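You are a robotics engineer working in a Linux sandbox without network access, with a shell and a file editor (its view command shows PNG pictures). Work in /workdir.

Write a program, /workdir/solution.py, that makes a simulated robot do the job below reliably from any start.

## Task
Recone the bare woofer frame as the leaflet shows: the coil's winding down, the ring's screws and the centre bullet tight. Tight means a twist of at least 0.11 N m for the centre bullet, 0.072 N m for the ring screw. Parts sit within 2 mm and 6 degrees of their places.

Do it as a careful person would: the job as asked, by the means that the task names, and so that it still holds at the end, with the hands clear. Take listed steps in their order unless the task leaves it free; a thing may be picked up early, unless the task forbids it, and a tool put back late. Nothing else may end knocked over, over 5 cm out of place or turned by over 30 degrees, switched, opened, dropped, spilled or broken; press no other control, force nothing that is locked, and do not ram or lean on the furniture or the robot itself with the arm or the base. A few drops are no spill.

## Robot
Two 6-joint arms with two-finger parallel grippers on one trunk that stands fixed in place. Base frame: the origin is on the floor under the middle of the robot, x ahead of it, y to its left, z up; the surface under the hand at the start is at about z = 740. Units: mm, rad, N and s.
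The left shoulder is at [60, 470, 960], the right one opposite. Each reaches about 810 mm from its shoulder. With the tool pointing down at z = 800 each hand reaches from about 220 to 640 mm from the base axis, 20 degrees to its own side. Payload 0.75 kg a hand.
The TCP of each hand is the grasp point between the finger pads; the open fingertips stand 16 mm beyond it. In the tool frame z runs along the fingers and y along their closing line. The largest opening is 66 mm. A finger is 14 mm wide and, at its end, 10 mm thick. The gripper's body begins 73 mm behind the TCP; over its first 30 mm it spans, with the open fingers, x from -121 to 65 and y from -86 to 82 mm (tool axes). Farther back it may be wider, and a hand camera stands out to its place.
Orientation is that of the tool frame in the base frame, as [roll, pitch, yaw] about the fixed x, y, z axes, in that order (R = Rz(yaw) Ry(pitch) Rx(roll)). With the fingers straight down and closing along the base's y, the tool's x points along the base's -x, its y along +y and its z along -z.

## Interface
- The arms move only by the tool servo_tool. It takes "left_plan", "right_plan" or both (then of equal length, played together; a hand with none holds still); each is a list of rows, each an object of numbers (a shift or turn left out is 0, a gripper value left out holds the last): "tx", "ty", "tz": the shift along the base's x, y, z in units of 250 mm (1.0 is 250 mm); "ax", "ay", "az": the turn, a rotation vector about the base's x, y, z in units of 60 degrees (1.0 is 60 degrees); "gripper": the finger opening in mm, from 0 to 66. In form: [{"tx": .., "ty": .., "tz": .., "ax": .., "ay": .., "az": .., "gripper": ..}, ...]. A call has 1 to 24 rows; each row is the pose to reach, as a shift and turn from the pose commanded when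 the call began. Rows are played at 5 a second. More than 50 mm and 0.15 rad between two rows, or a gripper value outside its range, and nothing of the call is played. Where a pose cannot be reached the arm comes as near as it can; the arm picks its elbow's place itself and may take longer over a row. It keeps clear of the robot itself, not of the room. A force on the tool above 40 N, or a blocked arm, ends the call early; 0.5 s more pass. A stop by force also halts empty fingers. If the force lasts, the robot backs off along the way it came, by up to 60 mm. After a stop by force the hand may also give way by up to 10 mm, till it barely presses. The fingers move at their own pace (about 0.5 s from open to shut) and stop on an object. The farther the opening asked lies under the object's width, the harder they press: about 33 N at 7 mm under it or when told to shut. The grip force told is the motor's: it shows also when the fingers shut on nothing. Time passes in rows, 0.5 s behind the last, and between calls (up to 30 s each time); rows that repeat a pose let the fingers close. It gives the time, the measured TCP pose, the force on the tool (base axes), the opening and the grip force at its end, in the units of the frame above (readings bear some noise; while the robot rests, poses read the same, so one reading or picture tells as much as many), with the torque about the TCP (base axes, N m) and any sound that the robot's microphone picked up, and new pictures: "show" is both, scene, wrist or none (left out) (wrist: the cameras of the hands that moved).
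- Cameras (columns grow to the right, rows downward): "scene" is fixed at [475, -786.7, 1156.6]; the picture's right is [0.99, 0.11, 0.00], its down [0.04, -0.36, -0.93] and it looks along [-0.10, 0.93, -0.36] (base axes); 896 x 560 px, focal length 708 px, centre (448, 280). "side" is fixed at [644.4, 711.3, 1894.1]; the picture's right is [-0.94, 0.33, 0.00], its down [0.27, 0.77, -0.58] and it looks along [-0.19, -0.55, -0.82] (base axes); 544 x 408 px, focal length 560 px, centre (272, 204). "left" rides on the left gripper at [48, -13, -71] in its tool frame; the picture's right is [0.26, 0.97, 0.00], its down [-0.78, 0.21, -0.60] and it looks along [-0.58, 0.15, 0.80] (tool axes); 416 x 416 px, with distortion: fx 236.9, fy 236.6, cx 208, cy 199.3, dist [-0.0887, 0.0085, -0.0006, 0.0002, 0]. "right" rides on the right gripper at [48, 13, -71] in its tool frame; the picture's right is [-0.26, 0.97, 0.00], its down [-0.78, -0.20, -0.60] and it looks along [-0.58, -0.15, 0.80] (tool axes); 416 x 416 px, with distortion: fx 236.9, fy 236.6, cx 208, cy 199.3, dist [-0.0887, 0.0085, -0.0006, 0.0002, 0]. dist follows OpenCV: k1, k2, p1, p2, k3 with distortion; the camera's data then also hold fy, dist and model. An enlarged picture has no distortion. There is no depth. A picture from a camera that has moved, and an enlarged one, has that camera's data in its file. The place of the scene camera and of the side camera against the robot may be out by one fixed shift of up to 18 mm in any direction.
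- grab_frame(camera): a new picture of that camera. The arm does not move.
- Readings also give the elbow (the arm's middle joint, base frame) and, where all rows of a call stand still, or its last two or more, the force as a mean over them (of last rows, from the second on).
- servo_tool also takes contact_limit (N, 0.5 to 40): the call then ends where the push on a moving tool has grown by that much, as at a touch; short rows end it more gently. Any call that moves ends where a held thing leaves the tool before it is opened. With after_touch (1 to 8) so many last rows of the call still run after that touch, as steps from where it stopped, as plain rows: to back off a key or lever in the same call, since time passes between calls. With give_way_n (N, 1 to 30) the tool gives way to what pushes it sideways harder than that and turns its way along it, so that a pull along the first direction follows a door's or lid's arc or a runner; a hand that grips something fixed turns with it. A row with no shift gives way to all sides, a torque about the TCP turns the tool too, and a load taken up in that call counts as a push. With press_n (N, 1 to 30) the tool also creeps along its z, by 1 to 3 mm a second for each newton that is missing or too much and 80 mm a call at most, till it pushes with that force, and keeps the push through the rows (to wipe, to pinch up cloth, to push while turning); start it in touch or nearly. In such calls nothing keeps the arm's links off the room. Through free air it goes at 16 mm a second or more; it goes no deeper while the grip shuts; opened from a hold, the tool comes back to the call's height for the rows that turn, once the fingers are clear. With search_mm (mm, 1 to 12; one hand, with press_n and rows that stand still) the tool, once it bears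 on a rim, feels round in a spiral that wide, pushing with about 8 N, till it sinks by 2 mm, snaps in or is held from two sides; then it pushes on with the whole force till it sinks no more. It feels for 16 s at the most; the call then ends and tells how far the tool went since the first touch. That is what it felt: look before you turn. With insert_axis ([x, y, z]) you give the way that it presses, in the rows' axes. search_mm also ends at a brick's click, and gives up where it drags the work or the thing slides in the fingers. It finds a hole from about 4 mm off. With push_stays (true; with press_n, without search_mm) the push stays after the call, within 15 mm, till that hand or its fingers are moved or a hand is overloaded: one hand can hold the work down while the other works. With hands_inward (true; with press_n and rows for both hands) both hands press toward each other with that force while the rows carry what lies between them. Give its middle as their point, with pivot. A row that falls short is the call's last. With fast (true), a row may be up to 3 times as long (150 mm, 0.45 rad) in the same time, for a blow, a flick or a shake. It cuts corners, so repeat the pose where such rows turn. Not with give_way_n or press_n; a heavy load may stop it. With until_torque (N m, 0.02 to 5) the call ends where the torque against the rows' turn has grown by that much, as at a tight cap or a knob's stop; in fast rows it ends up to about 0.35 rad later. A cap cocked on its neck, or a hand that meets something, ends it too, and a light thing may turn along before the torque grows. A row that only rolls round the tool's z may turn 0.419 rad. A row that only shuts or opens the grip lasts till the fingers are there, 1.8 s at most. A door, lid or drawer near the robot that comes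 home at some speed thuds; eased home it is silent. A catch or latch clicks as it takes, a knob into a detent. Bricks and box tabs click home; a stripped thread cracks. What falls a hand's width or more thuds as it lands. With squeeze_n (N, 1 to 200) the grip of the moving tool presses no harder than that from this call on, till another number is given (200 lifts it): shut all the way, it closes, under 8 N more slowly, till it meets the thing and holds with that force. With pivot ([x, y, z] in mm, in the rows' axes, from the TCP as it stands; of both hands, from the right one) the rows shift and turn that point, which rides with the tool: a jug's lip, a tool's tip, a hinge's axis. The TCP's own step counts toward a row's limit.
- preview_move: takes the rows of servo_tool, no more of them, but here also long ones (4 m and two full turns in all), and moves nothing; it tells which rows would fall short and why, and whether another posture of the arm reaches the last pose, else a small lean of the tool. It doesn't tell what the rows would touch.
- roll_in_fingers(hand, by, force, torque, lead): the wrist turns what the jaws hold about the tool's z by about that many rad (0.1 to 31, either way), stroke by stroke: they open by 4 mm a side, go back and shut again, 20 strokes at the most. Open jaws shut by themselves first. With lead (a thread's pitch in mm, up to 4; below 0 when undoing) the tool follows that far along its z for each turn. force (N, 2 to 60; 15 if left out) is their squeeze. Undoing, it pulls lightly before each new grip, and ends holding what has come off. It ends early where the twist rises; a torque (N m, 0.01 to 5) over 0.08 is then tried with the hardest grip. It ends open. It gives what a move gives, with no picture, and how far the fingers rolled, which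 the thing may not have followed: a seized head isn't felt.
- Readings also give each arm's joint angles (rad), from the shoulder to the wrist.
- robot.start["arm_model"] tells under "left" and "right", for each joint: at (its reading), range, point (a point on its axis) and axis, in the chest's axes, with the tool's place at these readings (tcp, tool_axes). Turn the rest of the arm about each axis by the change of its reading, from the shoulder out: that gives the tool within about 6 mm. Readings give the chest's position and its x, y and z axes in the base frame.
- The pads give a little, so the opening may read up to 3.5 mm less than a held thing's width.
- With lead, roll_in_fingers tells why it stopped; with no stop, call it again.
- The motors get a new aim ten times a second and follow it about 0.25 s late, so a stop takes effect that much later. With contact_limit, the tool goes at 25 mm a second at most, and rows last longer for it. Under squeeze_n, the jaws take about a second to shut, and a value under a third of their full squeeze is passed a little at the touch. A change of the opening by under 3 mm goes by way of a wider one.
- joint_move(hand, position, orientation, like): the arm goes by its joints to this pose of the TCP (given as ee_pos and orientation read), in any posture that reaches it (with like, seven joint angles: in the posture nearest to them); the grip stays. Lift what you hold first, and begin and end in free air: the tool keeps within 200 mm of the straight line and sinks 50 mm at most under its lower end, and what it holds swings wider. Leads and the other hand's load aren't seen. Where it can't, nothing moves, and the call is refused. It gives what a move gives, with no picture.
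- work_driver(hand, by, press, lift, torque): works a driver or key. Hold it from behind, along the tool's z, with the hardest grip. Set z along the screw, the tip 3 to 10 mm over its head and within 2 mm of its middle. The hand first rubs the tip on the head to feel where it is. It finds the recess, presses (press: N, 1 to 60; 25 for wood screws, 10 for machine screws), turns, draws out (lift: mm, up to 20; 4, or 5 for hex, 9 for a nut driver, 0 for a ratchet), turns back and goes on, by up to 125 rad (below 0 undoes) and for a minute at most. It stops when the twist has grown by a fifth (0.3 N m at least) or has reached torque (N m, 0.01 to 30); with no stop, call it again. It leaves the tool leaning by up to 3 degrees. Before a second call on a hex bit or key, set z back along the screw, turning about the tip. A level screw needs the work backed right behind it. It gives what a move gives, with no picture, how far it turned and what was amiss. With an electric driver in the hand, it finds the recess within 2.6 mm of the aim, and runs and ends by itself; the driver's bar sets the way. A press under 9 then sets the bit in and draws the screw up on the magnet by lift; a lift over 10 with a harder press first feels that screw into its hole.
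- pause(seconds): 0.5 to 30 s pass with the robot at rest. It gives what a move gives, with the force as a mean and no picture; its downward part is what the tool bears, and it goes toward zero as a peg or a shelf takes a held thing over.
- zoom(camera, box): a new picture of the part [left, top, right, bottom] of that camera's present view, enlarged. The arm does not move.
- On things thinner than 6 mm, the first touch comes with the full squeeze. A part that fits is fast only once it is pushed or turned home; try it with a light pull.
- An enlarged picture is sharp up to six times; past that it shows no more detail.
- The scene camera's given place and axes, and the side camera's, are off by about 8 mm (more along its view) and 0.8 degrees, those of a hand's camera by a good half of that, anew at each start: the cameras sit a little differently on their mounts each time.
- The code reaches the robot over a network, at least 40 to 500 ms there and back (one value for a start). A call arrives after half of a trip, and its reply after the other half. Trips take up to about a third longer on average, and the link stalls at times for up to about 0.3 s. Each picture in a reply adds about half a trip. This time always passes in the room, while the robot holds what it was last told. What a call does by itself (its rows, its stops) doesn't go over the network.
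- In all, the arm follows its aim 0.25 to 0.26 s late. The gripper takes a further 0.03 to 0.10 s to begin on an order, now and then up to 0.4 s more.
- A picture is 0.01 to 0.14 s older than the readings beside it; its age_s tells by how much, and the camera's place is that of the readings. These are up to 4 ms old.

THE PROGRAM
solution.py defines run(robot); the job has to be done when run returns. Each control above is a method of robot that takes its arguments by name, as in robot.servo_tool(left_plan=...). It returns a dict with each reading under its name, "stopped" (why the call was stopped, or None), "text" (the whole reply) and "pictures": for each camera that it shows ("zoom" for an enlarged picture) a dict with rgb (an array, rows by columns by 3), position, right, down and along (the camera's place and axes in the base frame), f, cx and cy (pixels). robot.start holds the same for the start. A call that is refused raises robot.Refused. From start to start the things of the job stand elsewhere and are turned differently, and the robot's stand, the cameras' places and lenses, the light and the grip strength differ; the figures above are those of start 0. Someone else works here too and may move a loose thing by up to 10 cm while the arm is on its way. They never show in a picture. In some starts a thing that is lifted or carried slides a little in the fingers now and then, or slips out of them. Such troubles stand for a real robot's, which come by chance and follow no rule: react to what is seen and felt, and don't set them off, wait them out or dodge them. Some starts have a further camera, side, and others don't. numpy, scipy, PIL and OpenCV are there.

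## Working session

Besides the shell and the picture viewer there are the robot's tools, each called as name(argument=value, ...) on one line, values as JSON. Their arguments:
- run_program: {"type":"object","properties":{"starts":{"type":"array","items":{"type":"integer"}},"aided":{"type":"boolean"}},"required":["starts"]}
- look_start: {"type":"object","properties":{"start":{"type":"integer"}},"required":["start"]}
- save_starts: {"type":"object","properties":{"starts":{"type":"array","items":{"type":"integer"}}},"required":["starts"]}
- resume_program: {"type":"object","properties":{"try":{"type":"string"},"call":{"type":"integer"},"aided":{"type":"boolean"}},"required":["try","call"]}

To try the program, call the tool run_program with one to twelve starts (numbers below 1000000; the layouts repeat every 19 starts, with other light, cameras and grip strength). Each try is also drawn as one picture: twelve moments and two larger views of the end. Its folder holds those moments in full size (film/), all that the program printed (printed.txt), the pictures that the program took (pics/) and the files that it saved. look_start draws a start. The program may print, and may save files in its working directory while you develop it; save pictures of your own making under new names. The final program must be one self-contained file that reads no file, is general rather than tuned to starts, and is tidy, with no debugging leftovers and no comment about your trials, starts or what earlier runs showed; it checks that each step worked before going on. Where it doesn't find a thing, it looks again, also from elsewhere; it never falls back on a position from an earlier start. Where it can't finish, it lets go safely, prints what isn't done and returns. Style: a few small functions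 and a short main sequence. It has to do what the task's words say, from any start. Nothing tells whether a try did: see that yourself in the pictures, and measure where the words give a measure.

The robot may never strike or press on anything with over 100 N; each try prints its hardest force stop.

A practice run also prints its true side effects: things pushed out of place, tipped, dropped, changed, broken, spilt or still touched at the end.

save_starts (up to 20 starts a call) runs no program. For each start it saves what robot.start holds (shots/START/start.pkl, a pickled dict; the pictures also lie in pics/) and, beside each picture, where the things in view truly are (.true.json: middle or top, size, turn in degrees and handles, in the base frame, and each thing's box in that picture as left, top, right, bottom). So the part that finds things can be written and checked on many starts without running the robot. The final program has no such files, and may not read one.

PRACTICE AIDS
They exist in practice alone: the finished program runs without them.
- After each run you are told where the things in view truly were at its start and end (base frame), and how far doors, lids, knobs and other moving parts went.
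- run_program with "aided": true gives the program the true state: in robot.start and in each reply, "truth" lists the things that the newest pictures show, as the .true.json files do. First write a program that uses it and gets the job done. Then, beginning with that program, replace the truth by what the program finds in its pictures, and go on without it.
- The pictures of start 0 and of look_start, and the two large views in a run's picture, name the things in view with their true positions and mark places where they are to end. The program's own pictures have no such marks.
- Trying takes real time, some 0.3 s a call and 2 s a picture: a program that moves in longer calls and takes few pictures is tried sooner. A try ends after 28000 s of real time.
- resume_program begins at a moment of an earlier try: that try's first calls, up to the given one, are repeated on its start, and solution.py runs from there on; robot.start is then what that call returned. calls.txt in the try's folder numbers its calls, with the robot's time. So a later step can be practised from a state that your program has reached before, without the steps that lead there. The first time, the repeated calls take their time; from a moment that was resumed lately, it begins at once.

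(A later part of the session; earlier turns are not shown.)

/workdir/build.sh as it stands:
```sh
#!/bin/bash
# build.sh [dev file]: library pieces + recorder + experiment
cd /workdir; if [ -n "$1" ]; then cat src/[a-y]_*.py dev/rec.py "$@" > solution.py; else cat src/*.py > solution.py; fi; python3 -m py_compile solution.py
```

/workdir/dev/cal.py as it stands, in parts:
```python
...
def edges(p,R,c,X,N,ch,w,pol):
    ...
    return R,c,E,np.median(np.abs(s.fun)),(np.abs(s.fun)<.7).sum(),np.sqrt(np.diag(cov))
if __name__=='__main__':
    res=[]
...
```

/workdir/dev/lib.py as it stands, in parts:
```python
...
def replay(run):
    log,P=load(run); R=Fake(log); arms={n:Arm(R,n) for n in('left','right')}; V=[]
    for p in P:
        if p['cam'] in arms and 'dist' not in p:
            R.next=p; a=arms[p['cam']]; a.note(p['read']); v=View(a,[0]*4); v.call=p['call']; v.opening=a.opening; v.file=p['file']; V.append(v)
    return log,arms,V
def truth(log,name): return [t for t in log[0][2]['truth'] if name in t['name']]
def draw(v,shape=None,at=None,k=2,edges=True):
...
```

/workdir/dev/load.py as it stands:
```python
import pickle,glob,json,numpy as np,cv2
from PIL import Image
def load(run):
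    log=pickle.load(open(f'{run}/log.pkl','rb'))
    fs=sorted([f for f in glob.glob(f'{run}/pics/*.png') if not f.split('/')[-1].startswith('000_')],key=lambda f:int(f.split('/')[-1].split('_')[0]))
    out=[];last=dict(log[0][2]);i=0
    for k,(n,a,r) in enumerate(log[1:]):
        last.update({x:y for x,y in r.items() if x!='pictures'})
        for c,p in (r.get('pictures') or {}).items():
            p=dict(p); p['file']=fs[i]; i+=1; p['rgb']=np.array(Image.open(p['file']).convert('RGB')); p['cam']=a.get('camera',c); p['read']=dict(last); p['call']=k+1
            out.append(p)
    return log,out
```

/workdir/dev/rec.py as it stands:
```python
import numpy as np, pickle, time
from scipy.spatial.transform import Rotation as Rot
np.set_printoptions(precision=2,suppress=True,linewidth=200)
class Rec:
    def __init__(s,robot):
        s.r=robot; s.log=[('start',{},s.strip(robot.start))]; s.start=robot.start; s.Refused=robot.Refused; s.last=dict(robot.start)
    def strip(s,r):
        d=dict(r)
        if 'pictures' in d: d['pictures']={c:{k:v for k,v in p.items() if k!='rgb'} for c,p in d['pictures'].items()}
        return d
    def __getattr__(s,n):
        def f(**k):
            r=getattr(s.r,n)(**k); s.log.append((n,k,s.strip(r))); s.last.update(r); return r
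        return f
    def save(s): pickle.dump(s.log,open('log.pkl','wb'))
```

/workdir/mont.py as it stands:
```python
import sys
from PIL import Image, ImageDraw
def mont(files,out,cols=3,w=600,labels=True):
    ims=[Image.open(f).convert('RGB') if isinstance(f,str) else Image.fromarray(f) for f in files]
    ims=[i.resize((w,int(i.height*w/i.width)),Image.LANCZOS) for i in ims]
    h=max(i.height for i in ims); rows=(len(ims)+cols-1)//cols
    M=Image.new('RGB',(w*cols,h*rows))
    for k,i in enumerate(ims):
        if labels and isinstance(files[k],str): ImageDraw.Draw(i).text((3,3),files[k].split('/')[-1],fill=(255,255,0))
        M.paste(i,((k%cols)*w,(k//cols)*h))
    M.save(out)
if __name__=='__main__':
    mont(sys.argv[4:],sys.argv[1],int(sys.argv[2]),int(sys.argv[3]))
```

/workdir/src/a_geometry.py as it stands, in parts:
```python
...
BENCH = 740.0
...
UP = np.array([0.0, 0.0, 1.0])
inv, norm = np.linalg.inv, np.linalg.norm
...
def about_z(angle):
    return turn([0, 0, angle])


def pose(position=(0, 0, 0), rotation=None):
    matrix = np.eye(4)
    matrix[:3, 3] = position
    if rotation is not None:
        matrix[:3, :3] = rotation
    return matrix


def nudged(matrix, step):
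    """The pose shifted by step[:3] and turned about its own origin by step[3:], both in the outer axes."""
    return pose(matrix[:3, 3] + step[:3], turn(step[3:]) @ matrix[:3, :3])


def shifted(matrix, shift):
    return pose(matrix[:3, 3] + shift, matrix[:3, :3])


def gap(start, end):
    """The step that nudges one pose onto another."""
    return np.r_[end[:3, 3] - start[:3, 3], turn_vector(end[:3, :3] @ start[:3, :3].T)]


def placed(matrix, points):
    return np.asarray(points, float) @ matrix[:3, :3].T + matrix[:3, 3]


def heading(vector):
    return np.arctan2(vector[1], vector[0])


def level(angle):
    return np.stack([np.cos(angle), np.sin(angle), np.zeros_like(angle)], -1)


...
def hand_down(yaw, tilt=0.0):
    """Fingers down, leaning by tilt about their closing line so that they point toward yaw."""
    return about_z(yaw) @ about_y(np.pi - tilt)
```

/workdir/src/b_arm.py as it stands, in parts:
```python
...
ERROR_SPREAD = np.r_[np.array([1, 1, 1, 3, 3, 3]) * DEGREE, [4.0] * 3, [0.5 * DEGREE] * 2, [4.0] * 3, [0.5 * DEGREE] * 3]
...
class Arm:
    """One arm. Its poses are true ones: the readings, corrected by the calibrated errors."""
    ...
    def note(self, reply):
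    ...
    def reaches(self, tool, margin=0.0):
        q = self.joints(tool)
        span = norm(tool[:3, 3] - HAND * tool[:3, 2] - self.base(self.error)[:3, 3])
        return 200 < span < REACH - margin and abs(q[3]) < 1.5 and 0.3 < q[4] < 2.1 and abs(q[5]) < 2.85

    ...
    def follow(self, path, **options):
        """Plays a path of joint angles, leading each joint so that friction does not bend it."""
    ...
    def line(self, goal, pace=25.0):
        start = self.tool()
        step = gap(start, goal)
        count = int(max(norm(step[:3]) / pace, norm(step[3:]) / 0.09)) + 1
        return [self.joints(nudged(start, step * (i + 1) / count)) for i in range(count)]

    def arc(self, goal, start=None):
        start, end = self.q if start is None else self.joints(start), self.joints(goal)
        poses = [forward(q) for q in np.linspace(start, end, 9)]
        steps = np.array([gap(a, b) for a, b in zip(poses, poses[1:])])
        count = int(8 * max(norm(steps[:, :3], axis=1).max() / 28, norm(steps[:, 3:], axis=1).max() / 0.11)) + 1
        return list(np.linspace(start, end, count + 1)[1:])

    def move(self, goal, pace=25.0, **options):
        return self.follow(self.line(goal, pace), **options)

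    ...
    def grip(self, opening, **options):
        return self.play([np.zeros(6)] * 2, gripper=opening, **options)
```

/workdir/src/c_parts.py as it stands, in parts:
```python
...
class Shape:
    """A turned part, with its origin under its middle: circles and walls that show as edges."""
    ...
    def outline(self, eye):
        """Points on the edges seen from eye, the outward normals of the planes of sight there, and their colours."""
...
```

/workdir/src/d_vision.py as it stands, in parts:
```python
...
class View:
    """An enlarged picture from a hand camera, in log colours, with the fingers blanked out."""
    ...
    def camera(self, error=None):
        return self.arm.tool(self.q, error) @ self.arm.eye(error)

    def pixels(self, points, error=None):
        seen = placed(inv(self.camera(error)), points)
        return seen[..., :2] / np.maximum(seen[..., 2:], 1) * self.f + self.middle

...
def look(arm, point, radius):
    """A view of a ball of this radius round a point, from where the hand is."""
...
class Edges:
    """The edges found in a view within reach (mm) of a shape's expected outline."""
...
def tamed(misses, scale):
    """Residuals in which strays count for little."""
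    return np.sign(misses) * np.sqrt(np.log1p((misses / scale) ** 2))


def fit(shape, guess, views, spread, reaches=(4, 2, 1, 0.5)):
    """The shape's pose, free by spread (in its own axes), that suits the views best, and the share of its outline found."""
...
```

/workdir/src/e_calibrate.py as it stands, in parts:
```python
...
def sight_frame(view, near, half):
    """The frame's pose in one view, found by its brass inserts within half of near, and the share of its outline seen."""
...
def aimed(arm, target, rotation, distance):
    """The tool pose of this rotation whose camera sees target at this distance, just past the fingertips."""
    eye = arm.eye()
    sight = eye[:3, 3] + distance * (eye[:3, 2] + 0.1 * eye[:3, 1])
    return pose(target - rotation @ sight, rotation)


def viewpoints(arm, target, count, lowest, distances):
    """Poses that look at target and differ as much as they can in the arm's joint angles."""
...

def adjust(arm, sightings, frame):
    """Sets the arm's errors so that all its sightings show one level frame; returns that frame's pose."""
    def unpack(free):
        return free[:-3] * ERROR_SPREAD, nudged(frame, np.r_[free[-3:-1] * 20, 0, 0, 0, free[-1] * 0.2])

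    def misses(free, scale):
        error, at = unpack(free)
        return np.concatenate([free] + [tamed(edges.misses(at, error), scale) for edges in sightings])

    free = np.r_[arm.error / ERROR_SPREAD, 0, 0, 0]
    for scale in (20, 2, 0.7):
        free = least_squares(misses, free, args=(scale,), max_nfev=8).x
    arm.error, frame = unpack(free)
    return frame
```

View /workdir/v/a.png

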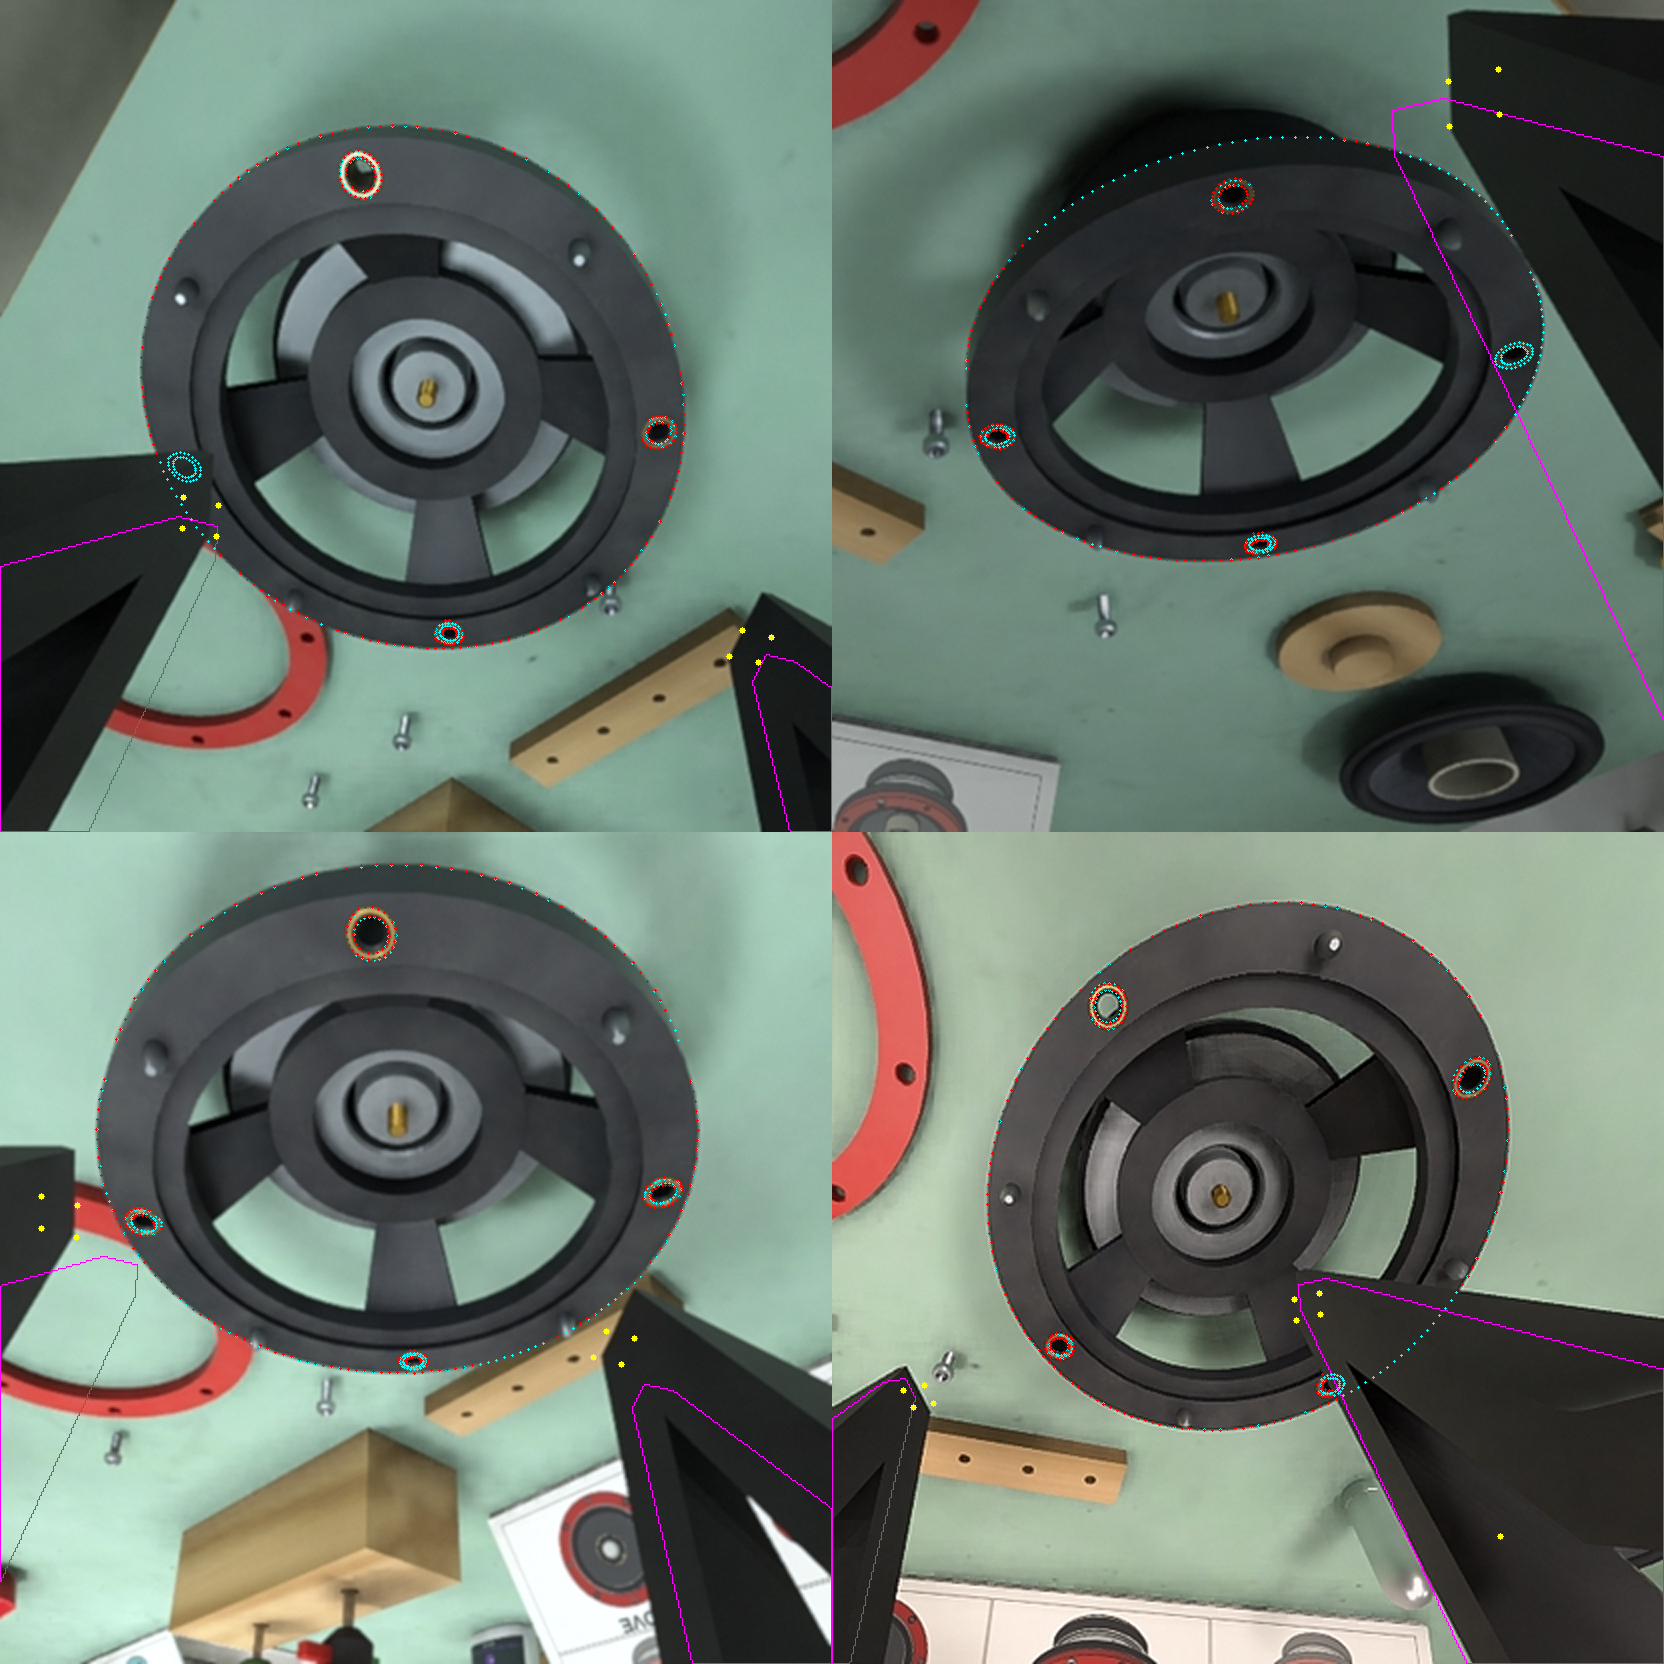

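```bash
cd /workdir; python3 - <<'E'
s=open('src/e_calibrate.py').read()
i=s.index('def adjust')
s=s[:i]+'''def adjust(arm, sightings, frame, freedom):
    """Sets the arm's errors so that all its sightings show one level frame; returns that frame's pose."""
    def unpack(free):
        return free[:-3] * ERROR_SPREAD, nudged(frame, freedom * np.r_[free[-3:-1] * 30, 0, 0, 0, free[-1] * 0.2])

    def misses(free, scale):
        error, at = unpack(free)
        return np.concatenate([free] + [tamed(edges.misses(at, error), scale) for edges in sightings])

    free = np.r_[arm.error / ERROR_SPREAD, 0, 0, 0]
    for scale in (20, 2, 0.7):
        free = least_squares(misses, free, args=(scale,), max_nfev=8).x
    arm.error, frame = unpack(free)
    return frame


def calibrate(arm, frame, freedom):
    """Looks at the frame from many sides and learns the arm's errors; returns the frame's pose."""
    sightings, views = [], []
    for tool in viewpoints(arm, frame[:3, 3] + 65 * UP, 12, 995, (200, 330)):
        arm.follow(arm.arc(tool))
        views.append(look(arm, frame[:3, 3] + 60 * UP, 90 if sightings else 130))
    for view in views:
        at, share = sight_frame(view, frame, 25 if sightings else 60)
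        print(round(share,2),end=' ')
        if share > 0.6:
            if freedom and not sightings:
                frame = pose([*at[:2, 3], BENCH], about_z(heading(at[:3, 0])))
            sightings.append(Edges(view, FRAME, at, 0.5))
            frame = adjust(arm, sightings, frame, freedom)
    return frame
'''
s=s.replace('''    sightings, views = [], []
    for tool in viewpoints(arm, frame[:3, 3] + 65 * UP, 12, 995, (200, 330)):
        arm.follow(arm.arc(tool))
        views.append(look(arm, frame[:3, 3] + 60 * UP, 90 if sightings else 130))
    for view in views:
''','''    sightings = []
    for tool in viewpoints(arm, frame[:3, 3] + 65 * UP, 12, 995, (200, 330)):
        arm.follow(arm.arc(tool))
        view = look(arm, frame[:3, 3] + 60 * UP, 95 if sightings else 130)
''')
open('src/e_calibrate.py','w').write(s)
E
cat >> dev/rec.py <<'E'
def tr(R,name): return [t for t in R.start['truth'] if name in t['name']]
def parkpose(a): return pose([300,a.side*500,1040],hand_down(0))
def aided_setup(R,which=('left','right')):
    arms=[Arm(R,'left'),Arm(R,'right')]
    for a in arms: a.follow(a.arc(parkpose(a)))
    t=tr(R,'woofer')[0]; F=pose(t['centre'][:2]+[740],about_z(np.radians(t['yaw']+45)))
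    for a in arms:
        if a.name in which:
            calibrate(a,F,0); a.follow(a.arc(parkpose(a))); print(a.name,np.degrees(a.error[:6]),a.error[6:9],a.error[11:14])
    pickle.dump(([a.error for a in arms],F),open('cal.pkl','wb'))
    return arms,F
E
cat > dev/e7.py <<'E'
def run(robot):
    R=Rec(robot); tags=[]
    try:
        (L,Rr),F=aided_setup(R)
        def tour(a,c,rad,tag,dist=150,var=((0,-.45),(0,0),(0,.45),(.9,.2),(-.9,.2))):
            c=np.array(c,float); az=heading(c-a.shoulder); first=True
            for dy,tilt in var:
                d=dist
                while True:
                    T=aimed(a,c,hand_down(az+dy,tilt),d)
                    if T[2,3]>850: break
                    d+=10
                if not a.reaches(T,5) or T[0,3]<235: continue
                if first: a.follow(a.arc(shifted(T,[0,0,1000-T[2,3]]))); first=False
                a.move(T); look(a,c,rad); tags.append((tag,len(R.log)-1,c))
                if tag=='frame': look(a,c-[0,0,25],35); tags.append(('core',len(R.log)-1,c))
            a.move(shifted(a.tool(),[-20,0,990-a.tool()[2,3]]))
        for n,r in (('coil',28),('spider',36),('cone',72),('bullet',45)): tour(L,tr(R,n)[0]['centre'],r,n)
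        for s in tr(R,'ring screw'):
            if s['centre'][1]>0: tour(L,s['centre'],15,'screw',140)
        tour(L,F[:3,3]+[0,0,60],85,'frame',170)
        L.follow(L.arc(parkpose(L)))
        tour(Rr,F[:3,3]+[0,0,60],85,'frame',170)
        tour(Rr,tr(R,'clamp')[0]['centre'],85,'ring',170,((0,-.45),(0,0),(.5,0)))
        # fingers of the right hand seen by the left camera
        for yaw in (1.57,0.0,.8):
            T=pose([380,-60,950],hand_down(yaw)); Rr.follow(Rr.arc(shifted(T,[0,0,40]))); Rr.move(T); Rr.grip(30)
            if yaw>1: L.follow(L.arc(aimed(L,T[:3,3],hand_down(-1.2,.75),300)))
            for r,dz in ((40,15),(170,90)): look(L,T[:3,3]+[0,0,dz],r); tags.append(('hand',len(R.log)-1,Rr.tool()))
    finally:
        R.save(); pickle.dump(tags,open('tags.pkl','wb'))
E
./build.sh dev/e7.py
```

```text
(no output)
```

run_program(starts=[10], aided=true)

```text
start 10: the program ran to its end; ended at 296 s after 150 calls; force stops 0; side effects: none; picture: runs/011_start10/film.png
truly, at the start (base frame, mm): bare woofer frame middle [377.0, 22.0, 776.0], turned -87.0 degrees; voice coil middle [316.0, 398.0, 760.0], turned 11.0 degrees; spider ring middle [335.0, 280.0, 754.0], turned -90.0 degrees; paper cone middle [464.0, 281.0, 758.0], turned -126.0 degrees; clamp ring middle [361.0, -159.0, 744.0], turned -95.0 degrees; centre bullet middle [517.0, 156.0, 777.0], turned 169.0 degrees; ring screw middle [455.0, 150.0, 749.0], turned 104.0 degrees; ring screw middle [472.0, -127.0, 749.0], turned 177.0 degrees; ring screw middle [421.0, -244.0, 749.0], turned -151.0 degrees; ring screw middle [479.0, -69.0, 749.0], turned -163.0 degrees; electric cross screwdriver middle [549.0, -198.0, 899.0], turned -90.0 degrees; way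 bar (green end pushed in: it drives in; red: o middle [544.0, -198.0, 848.0], slid to 5.0 (shut -5.0, open 5.0); cross screwdriver middle [550.0, -284.0, 841.0], turned -90.0 degrees; electric cross screwdriver shaft middle [550.0, -198.0, 795.0], turned to -0.0 degrees (shut 0.0, open 360.0)
truly, at the end (base frame, mm): bare woofer frame middle [377.0, 22.0, 776.0], turned -87.0 degrees; voice coil middle [316.0, 398.0, 760.0], turned 11.0 degrees; spider ring middle [335.0, 280.0, 754.0], turned -90.0 degrees; paper cone middle [464.0, 281.0, 758.0], turned -126.0 degrees; clamp ring middle [361.0, -159.0, 744.0], turned -95.0 degrees; centre bullet middle [517.0, 156.0, 777.0], turned 169.0 degrees; ring screw middle [455.0, 150.0, 749.0], turned 104.0 degrees; ring screw middle [472.0, -127.0, 749.0], turned 177.0 degrees; ring screw middle [421.0, -244.0, 749.0], turned -151.0 degrees; ring screw middle [479.0, -69.0, 749.0], turned -163.0 degrees; electric cross screwdriver middle [549.0, -198.0, 899.0], turned -90.0 degrees; way bar (green end pushed in: it drives in; red: o middle [544.0, -198.0, 848.0], slid to 5.0 (shut -5.0, open 5.0); electric cross screwdriver shaft middle [550.0, -198.0, 795.0], turned to -0.0 degrees (shut 0.0, open 360.0); cross screwdriver middle [550.0, -284.0, 841.0], turned -90.0 degrees; leaflet middle [723.0, 45.0, 873.0], turned -85.0 degrees
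truly, parts that move: way bar (green end pushed in: it drives in; red: o slides from -5 (shut) to 5 (open) mm: 5 at the start, 5 to 5 on the way, 5 at the end; electric cross screwdriver shaft turns from 0 (shut) to 360 (open) degrees: -0 at the start, -0 to -0 on the way, -0 at the end
0.8 0.92 0.94 0.92 0.91 0.98 0.89 0.9 0.92 0.88 0.9 0.91 left [-0.98 -0.01  1.    4.27 -2.12 -0.13] [-4.06 -5.47  2.42] [-5.09  6.02 -0.87]
0.96 0.96 0.97 0.97 0.96 0.95 0.96 0.97 0.96 0.98 0.95 0.98 right [-0.26 -0.84  0.03  0.86  1.66  2.66] [ 5.25 -0.79 -0.69] [ 4.52  0.39 -3.07]
```

```bash
cd /workdir; cat >> dev/lib.py <<'E'
def session(run):
    log,arms,V=replay(run); err,F=pickle.load(open(run+'/cal.pkl','rb'))
    arms['left'].error,arms['right'].error=err
    log,P=load(run); R=arms['left'].robot; V={}
    for p in P:
        if p['cam'] in arms and 'dist' not in p:
            R.next=p; a=arms[p['cam']]; a.note(p['read']); v=View(a,[0]*4); v.call=p['call']; v.opening=a.opening; v.file=p['file']; V[v.call]=v
    try: tags=pickle.load(open(run+'/tags.pkl','rb'))
    except Exception: tags=[]
    return log,arms,F,V,tags
E
cat > dev/q5.py <<'E'
exec(open('/workdir/dev/lib.py').read())
log,arms,F,V,tags=session('runs/011_start10')
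from collections import Counter; print(Counter(t[0] for t in tags))
for t,c,_ in tags:
    if t=='frame':
        at,q=fit(FRAME,F,[V[c]],[3,3,3,.02,.02,.02]); a2,_=fit(FRAME,F,[V[c]],[3,3,0,0,0,.02]); print(V[c].arm.name,round(q,2),(at@pose([0,0,65]))[:3,3]-F[:3,3]-[0,0,65],np.degrees(gap(F,at)[3:]),gap(F,a2)[:2])
mont([V[c].rgb for t,c,_ in tags if t in('screw','bullet','hand')][:16],'v/a.png',4,416)
mont([V[c].rgb for t,c,_ in tags if t in('core',)][:4]+[V[c].rgb for t,c,_ in tags if t in('coil','spider','cone')][:16],'v/b.png',4,416)
E
python3 dev/q5.py
```

```text
Counter({'frame': 8, 'core': 8, 'hand': 6, 'cone': 4, 'bullet': 4, 'screw': 4, 'ring': 3, 'spider': 2, 'coil': 1})
left 0.81 [0.16 0.28 0.05] [ 0.17 -0.02  0.09] [0.19 0.31]
left 0.74 [0.62 0.29 0.32] [ 0.2  -0.14  0.21] [ 0.96 -0.13]
left 0.77 [-0.25  0.37  0.05] [0.14 0.19 0.05] [-0.24  0.39]
left 0.71 [-0.09 -0.06  0.13] [ 0.03 -0.24  0.12] [-0.05 -0.1 ]
right 0.84 [-0.22  0.16 -0.33] [ 0.04  0.03 -0.03] [-0.3  0. ]
right 0.88 [ 0.76  0.42 -0.25] [-0.01 -0.05 -0.13] [0.5  0.03]
right 0.72 [-0.17  0.1  -0.26] [-0.07 -0.05 -0.04] [-0.09 -0.15]
right 0.79 [ 0.26  0.19 -0.15] [ 0.04  0.03 -0.06] [0.1  0.24]
```

View /workdir/v/a.png

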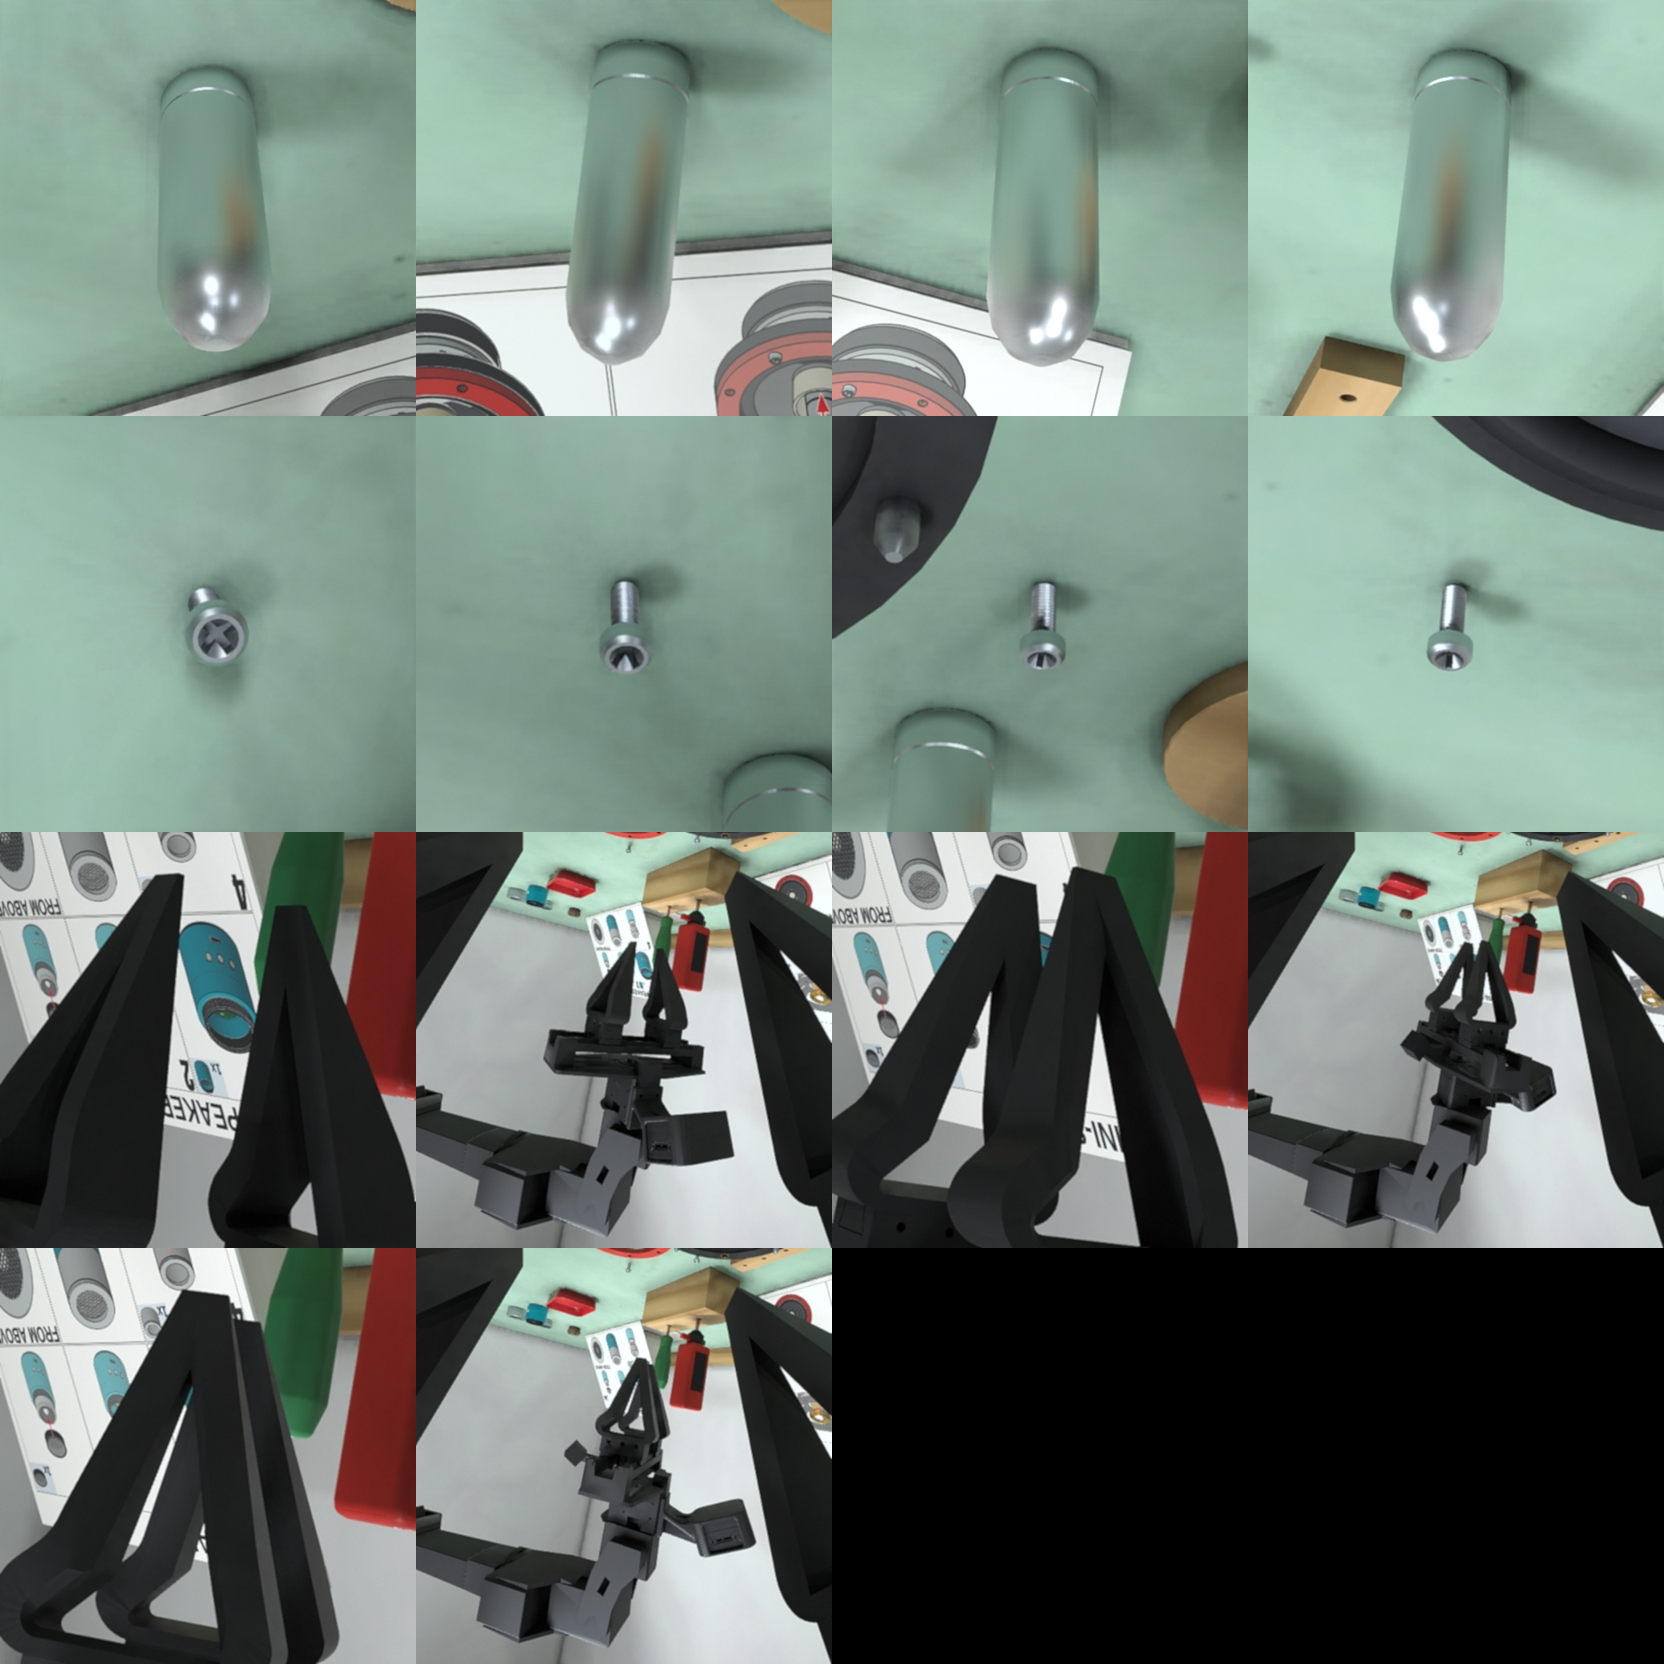

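View /workdir/v/b.png

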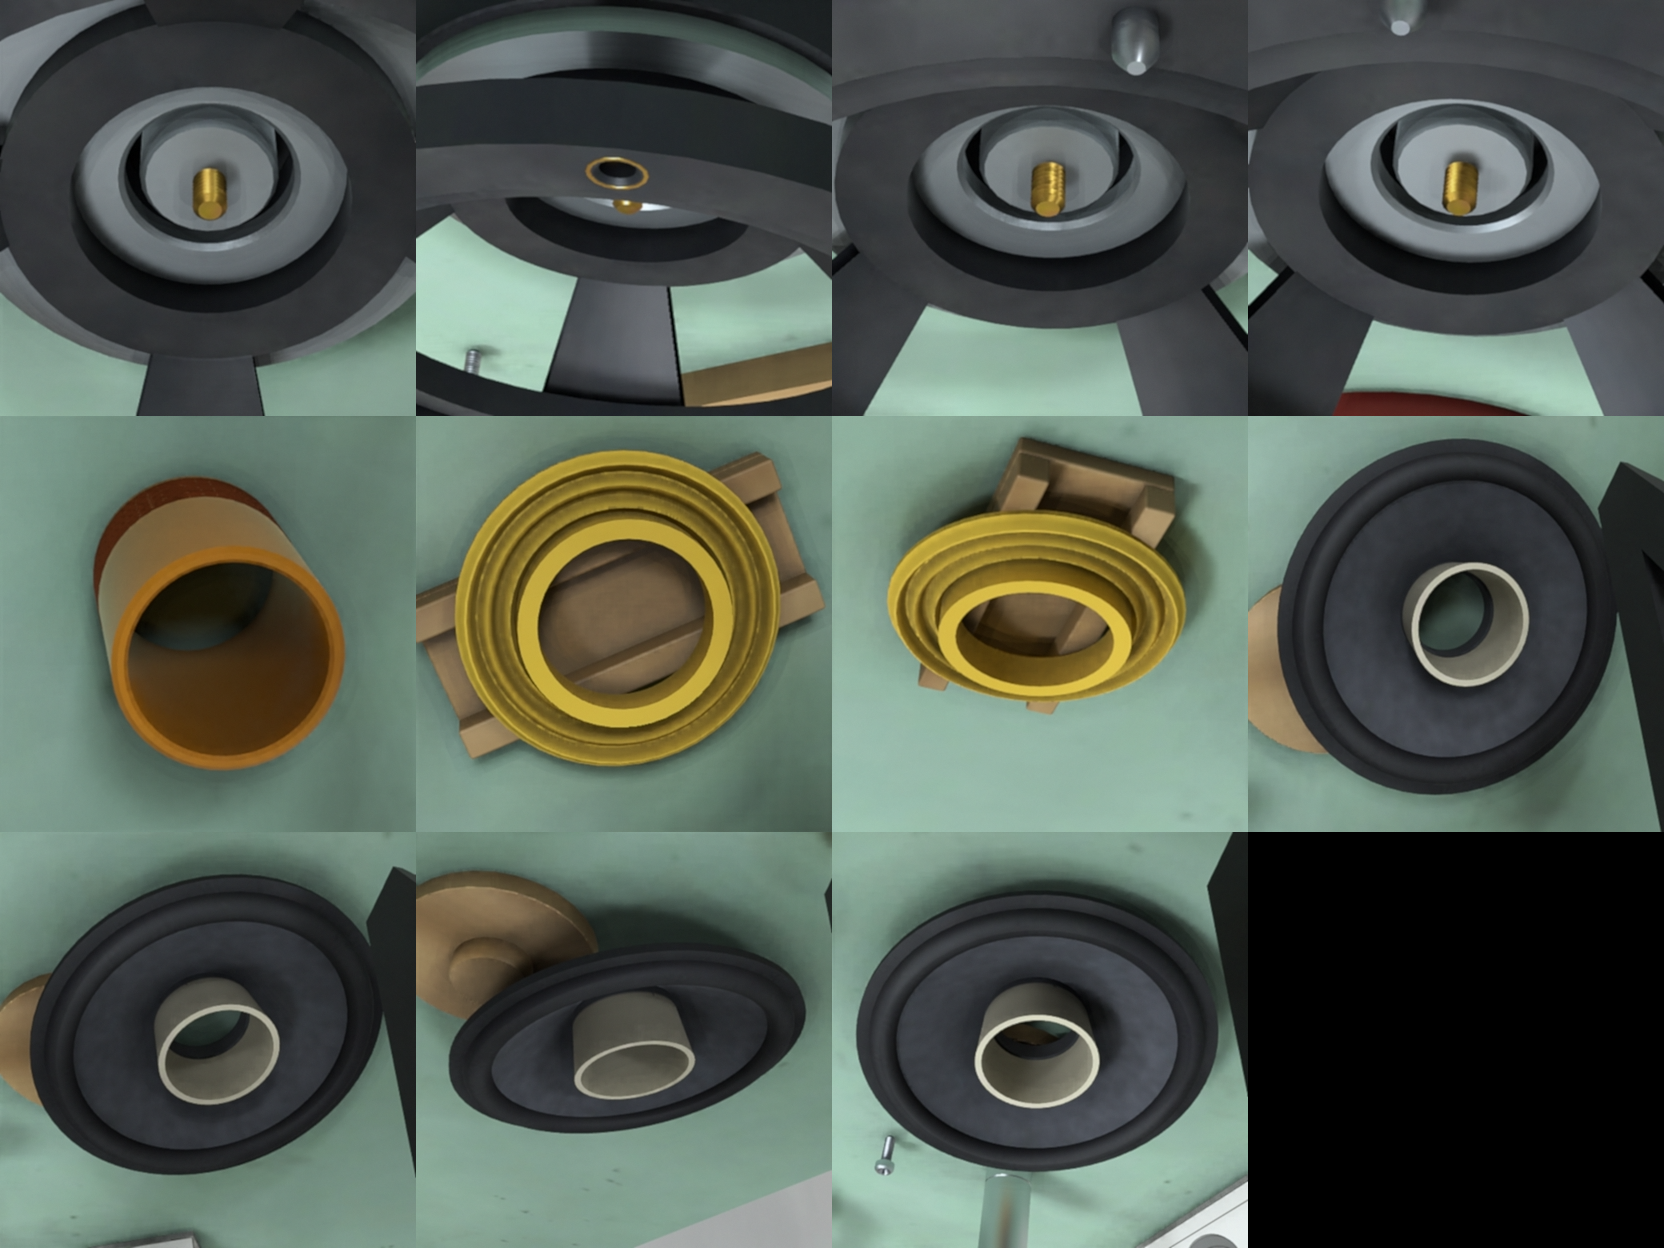

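```bash
cd /workdir
cat > dev/q6.py <<'E'
exec(open('/workdir/dev/lib.py').read())
log,arms,F,V,tags=session('runs/011_start10')
G=lambda n:[V[c] for t,c,_ in tags if t==n]
def refine(name,at,views,circles,walls=(),spread=(2,2,0,0,0,0),reach=(1.5,.7,.4),fixz=()):
    circles=[list(c) for c in circles]; walls=[list(w) for w in walls]; spread=np.array(spread,float)
    for rc in reach:
        at,q=fit(Shape('',1,1,circles,walls),at,views,spread,reaches=(rc,))
        for k,c in enumerate(circles):
            E=[Edges(v,Shape('',1,1,[c]),at,rc) for v in views if len(Shape('',1,1,[c]).outline((inv(at)@v.camera())[:3,3])[0])]
            def m(x):
                A=at@pose([0,0,c[1]+x[1]])@np.diag([1+x[0]/c[0]]*2+[1,1])@pose([0,0,-c[1]])
                return np.concatenate([x*[.3,1e3 if k in fixz else .3]]+[tamed(e.misses(A),.7) for e in E])
            x=least_squares(m,np.zeros(2)).x; c[0]+=x[0]; c[1]+=x[1]; 
            if rc==reach[-1]: print('  ',name,k,np.round(c[:2],2),sum(len(e.points) for e in E),'/',sum(e.visible for e in E))
    S=Shape('',1,1,circles,walls); print(name,at[:3,3],at[:3,2],round(q,2)); return S,at
if __name__=='__main__':
    ims=[]
    c=lambda n,k=0:np.array(truth(log,n)[k]['centre'])
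    def rz(views,at,r,z,step=.1):
        R=np.arange(*r,step); Z=np.arange(*z,step)[::-1]; out=[]
        for v in views[:3]:
            g=np.sqrt(sum(cv2.Sobel(np.nan_to_num(v.colours),-1,a,b)**2 for a,b in((0,1),(1,0))).sum(2)); acc=0
            for a in np.arange(0,6.28,.1):
                u=v.pixels(placed(at,R[None,:,None]*level(np.array(a))+Z[:,None,None]*UP)).astype(np.float32); acc=acc+np.minimum(cv2.remap(g,u[...,0],u[...,1],1),1.5)/63
            out.append(acc)
        im=np.stack((out*3)[:3],-1); im=np.clip(im/np.percentile(im,99.9)*255,0,255).astype(np.uint8).copy()
        for x in range(int(np.ceil(r[0]/5)*5),r[1],5): cv2.putText(im,str(x),(int((x-r[0])/step),12),0,.4,(255,255,0)); cv2.line(im,(int((x-r[0])/step),14),(int((x-r[0])/step),22),(255,255,0))
        for x in range(int(np.ceil(z[0]/5)*5),z[1],5): cv2.putText(im,'-'+str(x),(0,int((z[1]-x)/step)+4),0,.4,(255,255,0))
        return im
    co=G('core'); ims.append(rz([co[0],co[2],co[4]],F,(0,45),(10,55)))
    ims.append(rz(G('frame')[::2],F,(35,80),(35,80)))
    ims.append(rz(G('spider'),pose([*c('spider')[:2],750]),(0,45),(-15,30)))
    t=truth(log,'cone')[0]; print(t)
    mont(ims,'v/a.png',3,600)
E
python3 dev/q6.py
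```

```text
{'name': 'paper cone', 'centre': [464.0, 281.0, 758.0], 'size': [123.0, 123.0, 28.0], 'yaw': -126.0, 'tilt': 14, 'foot_top_z': [724.0, 792.0]}
```

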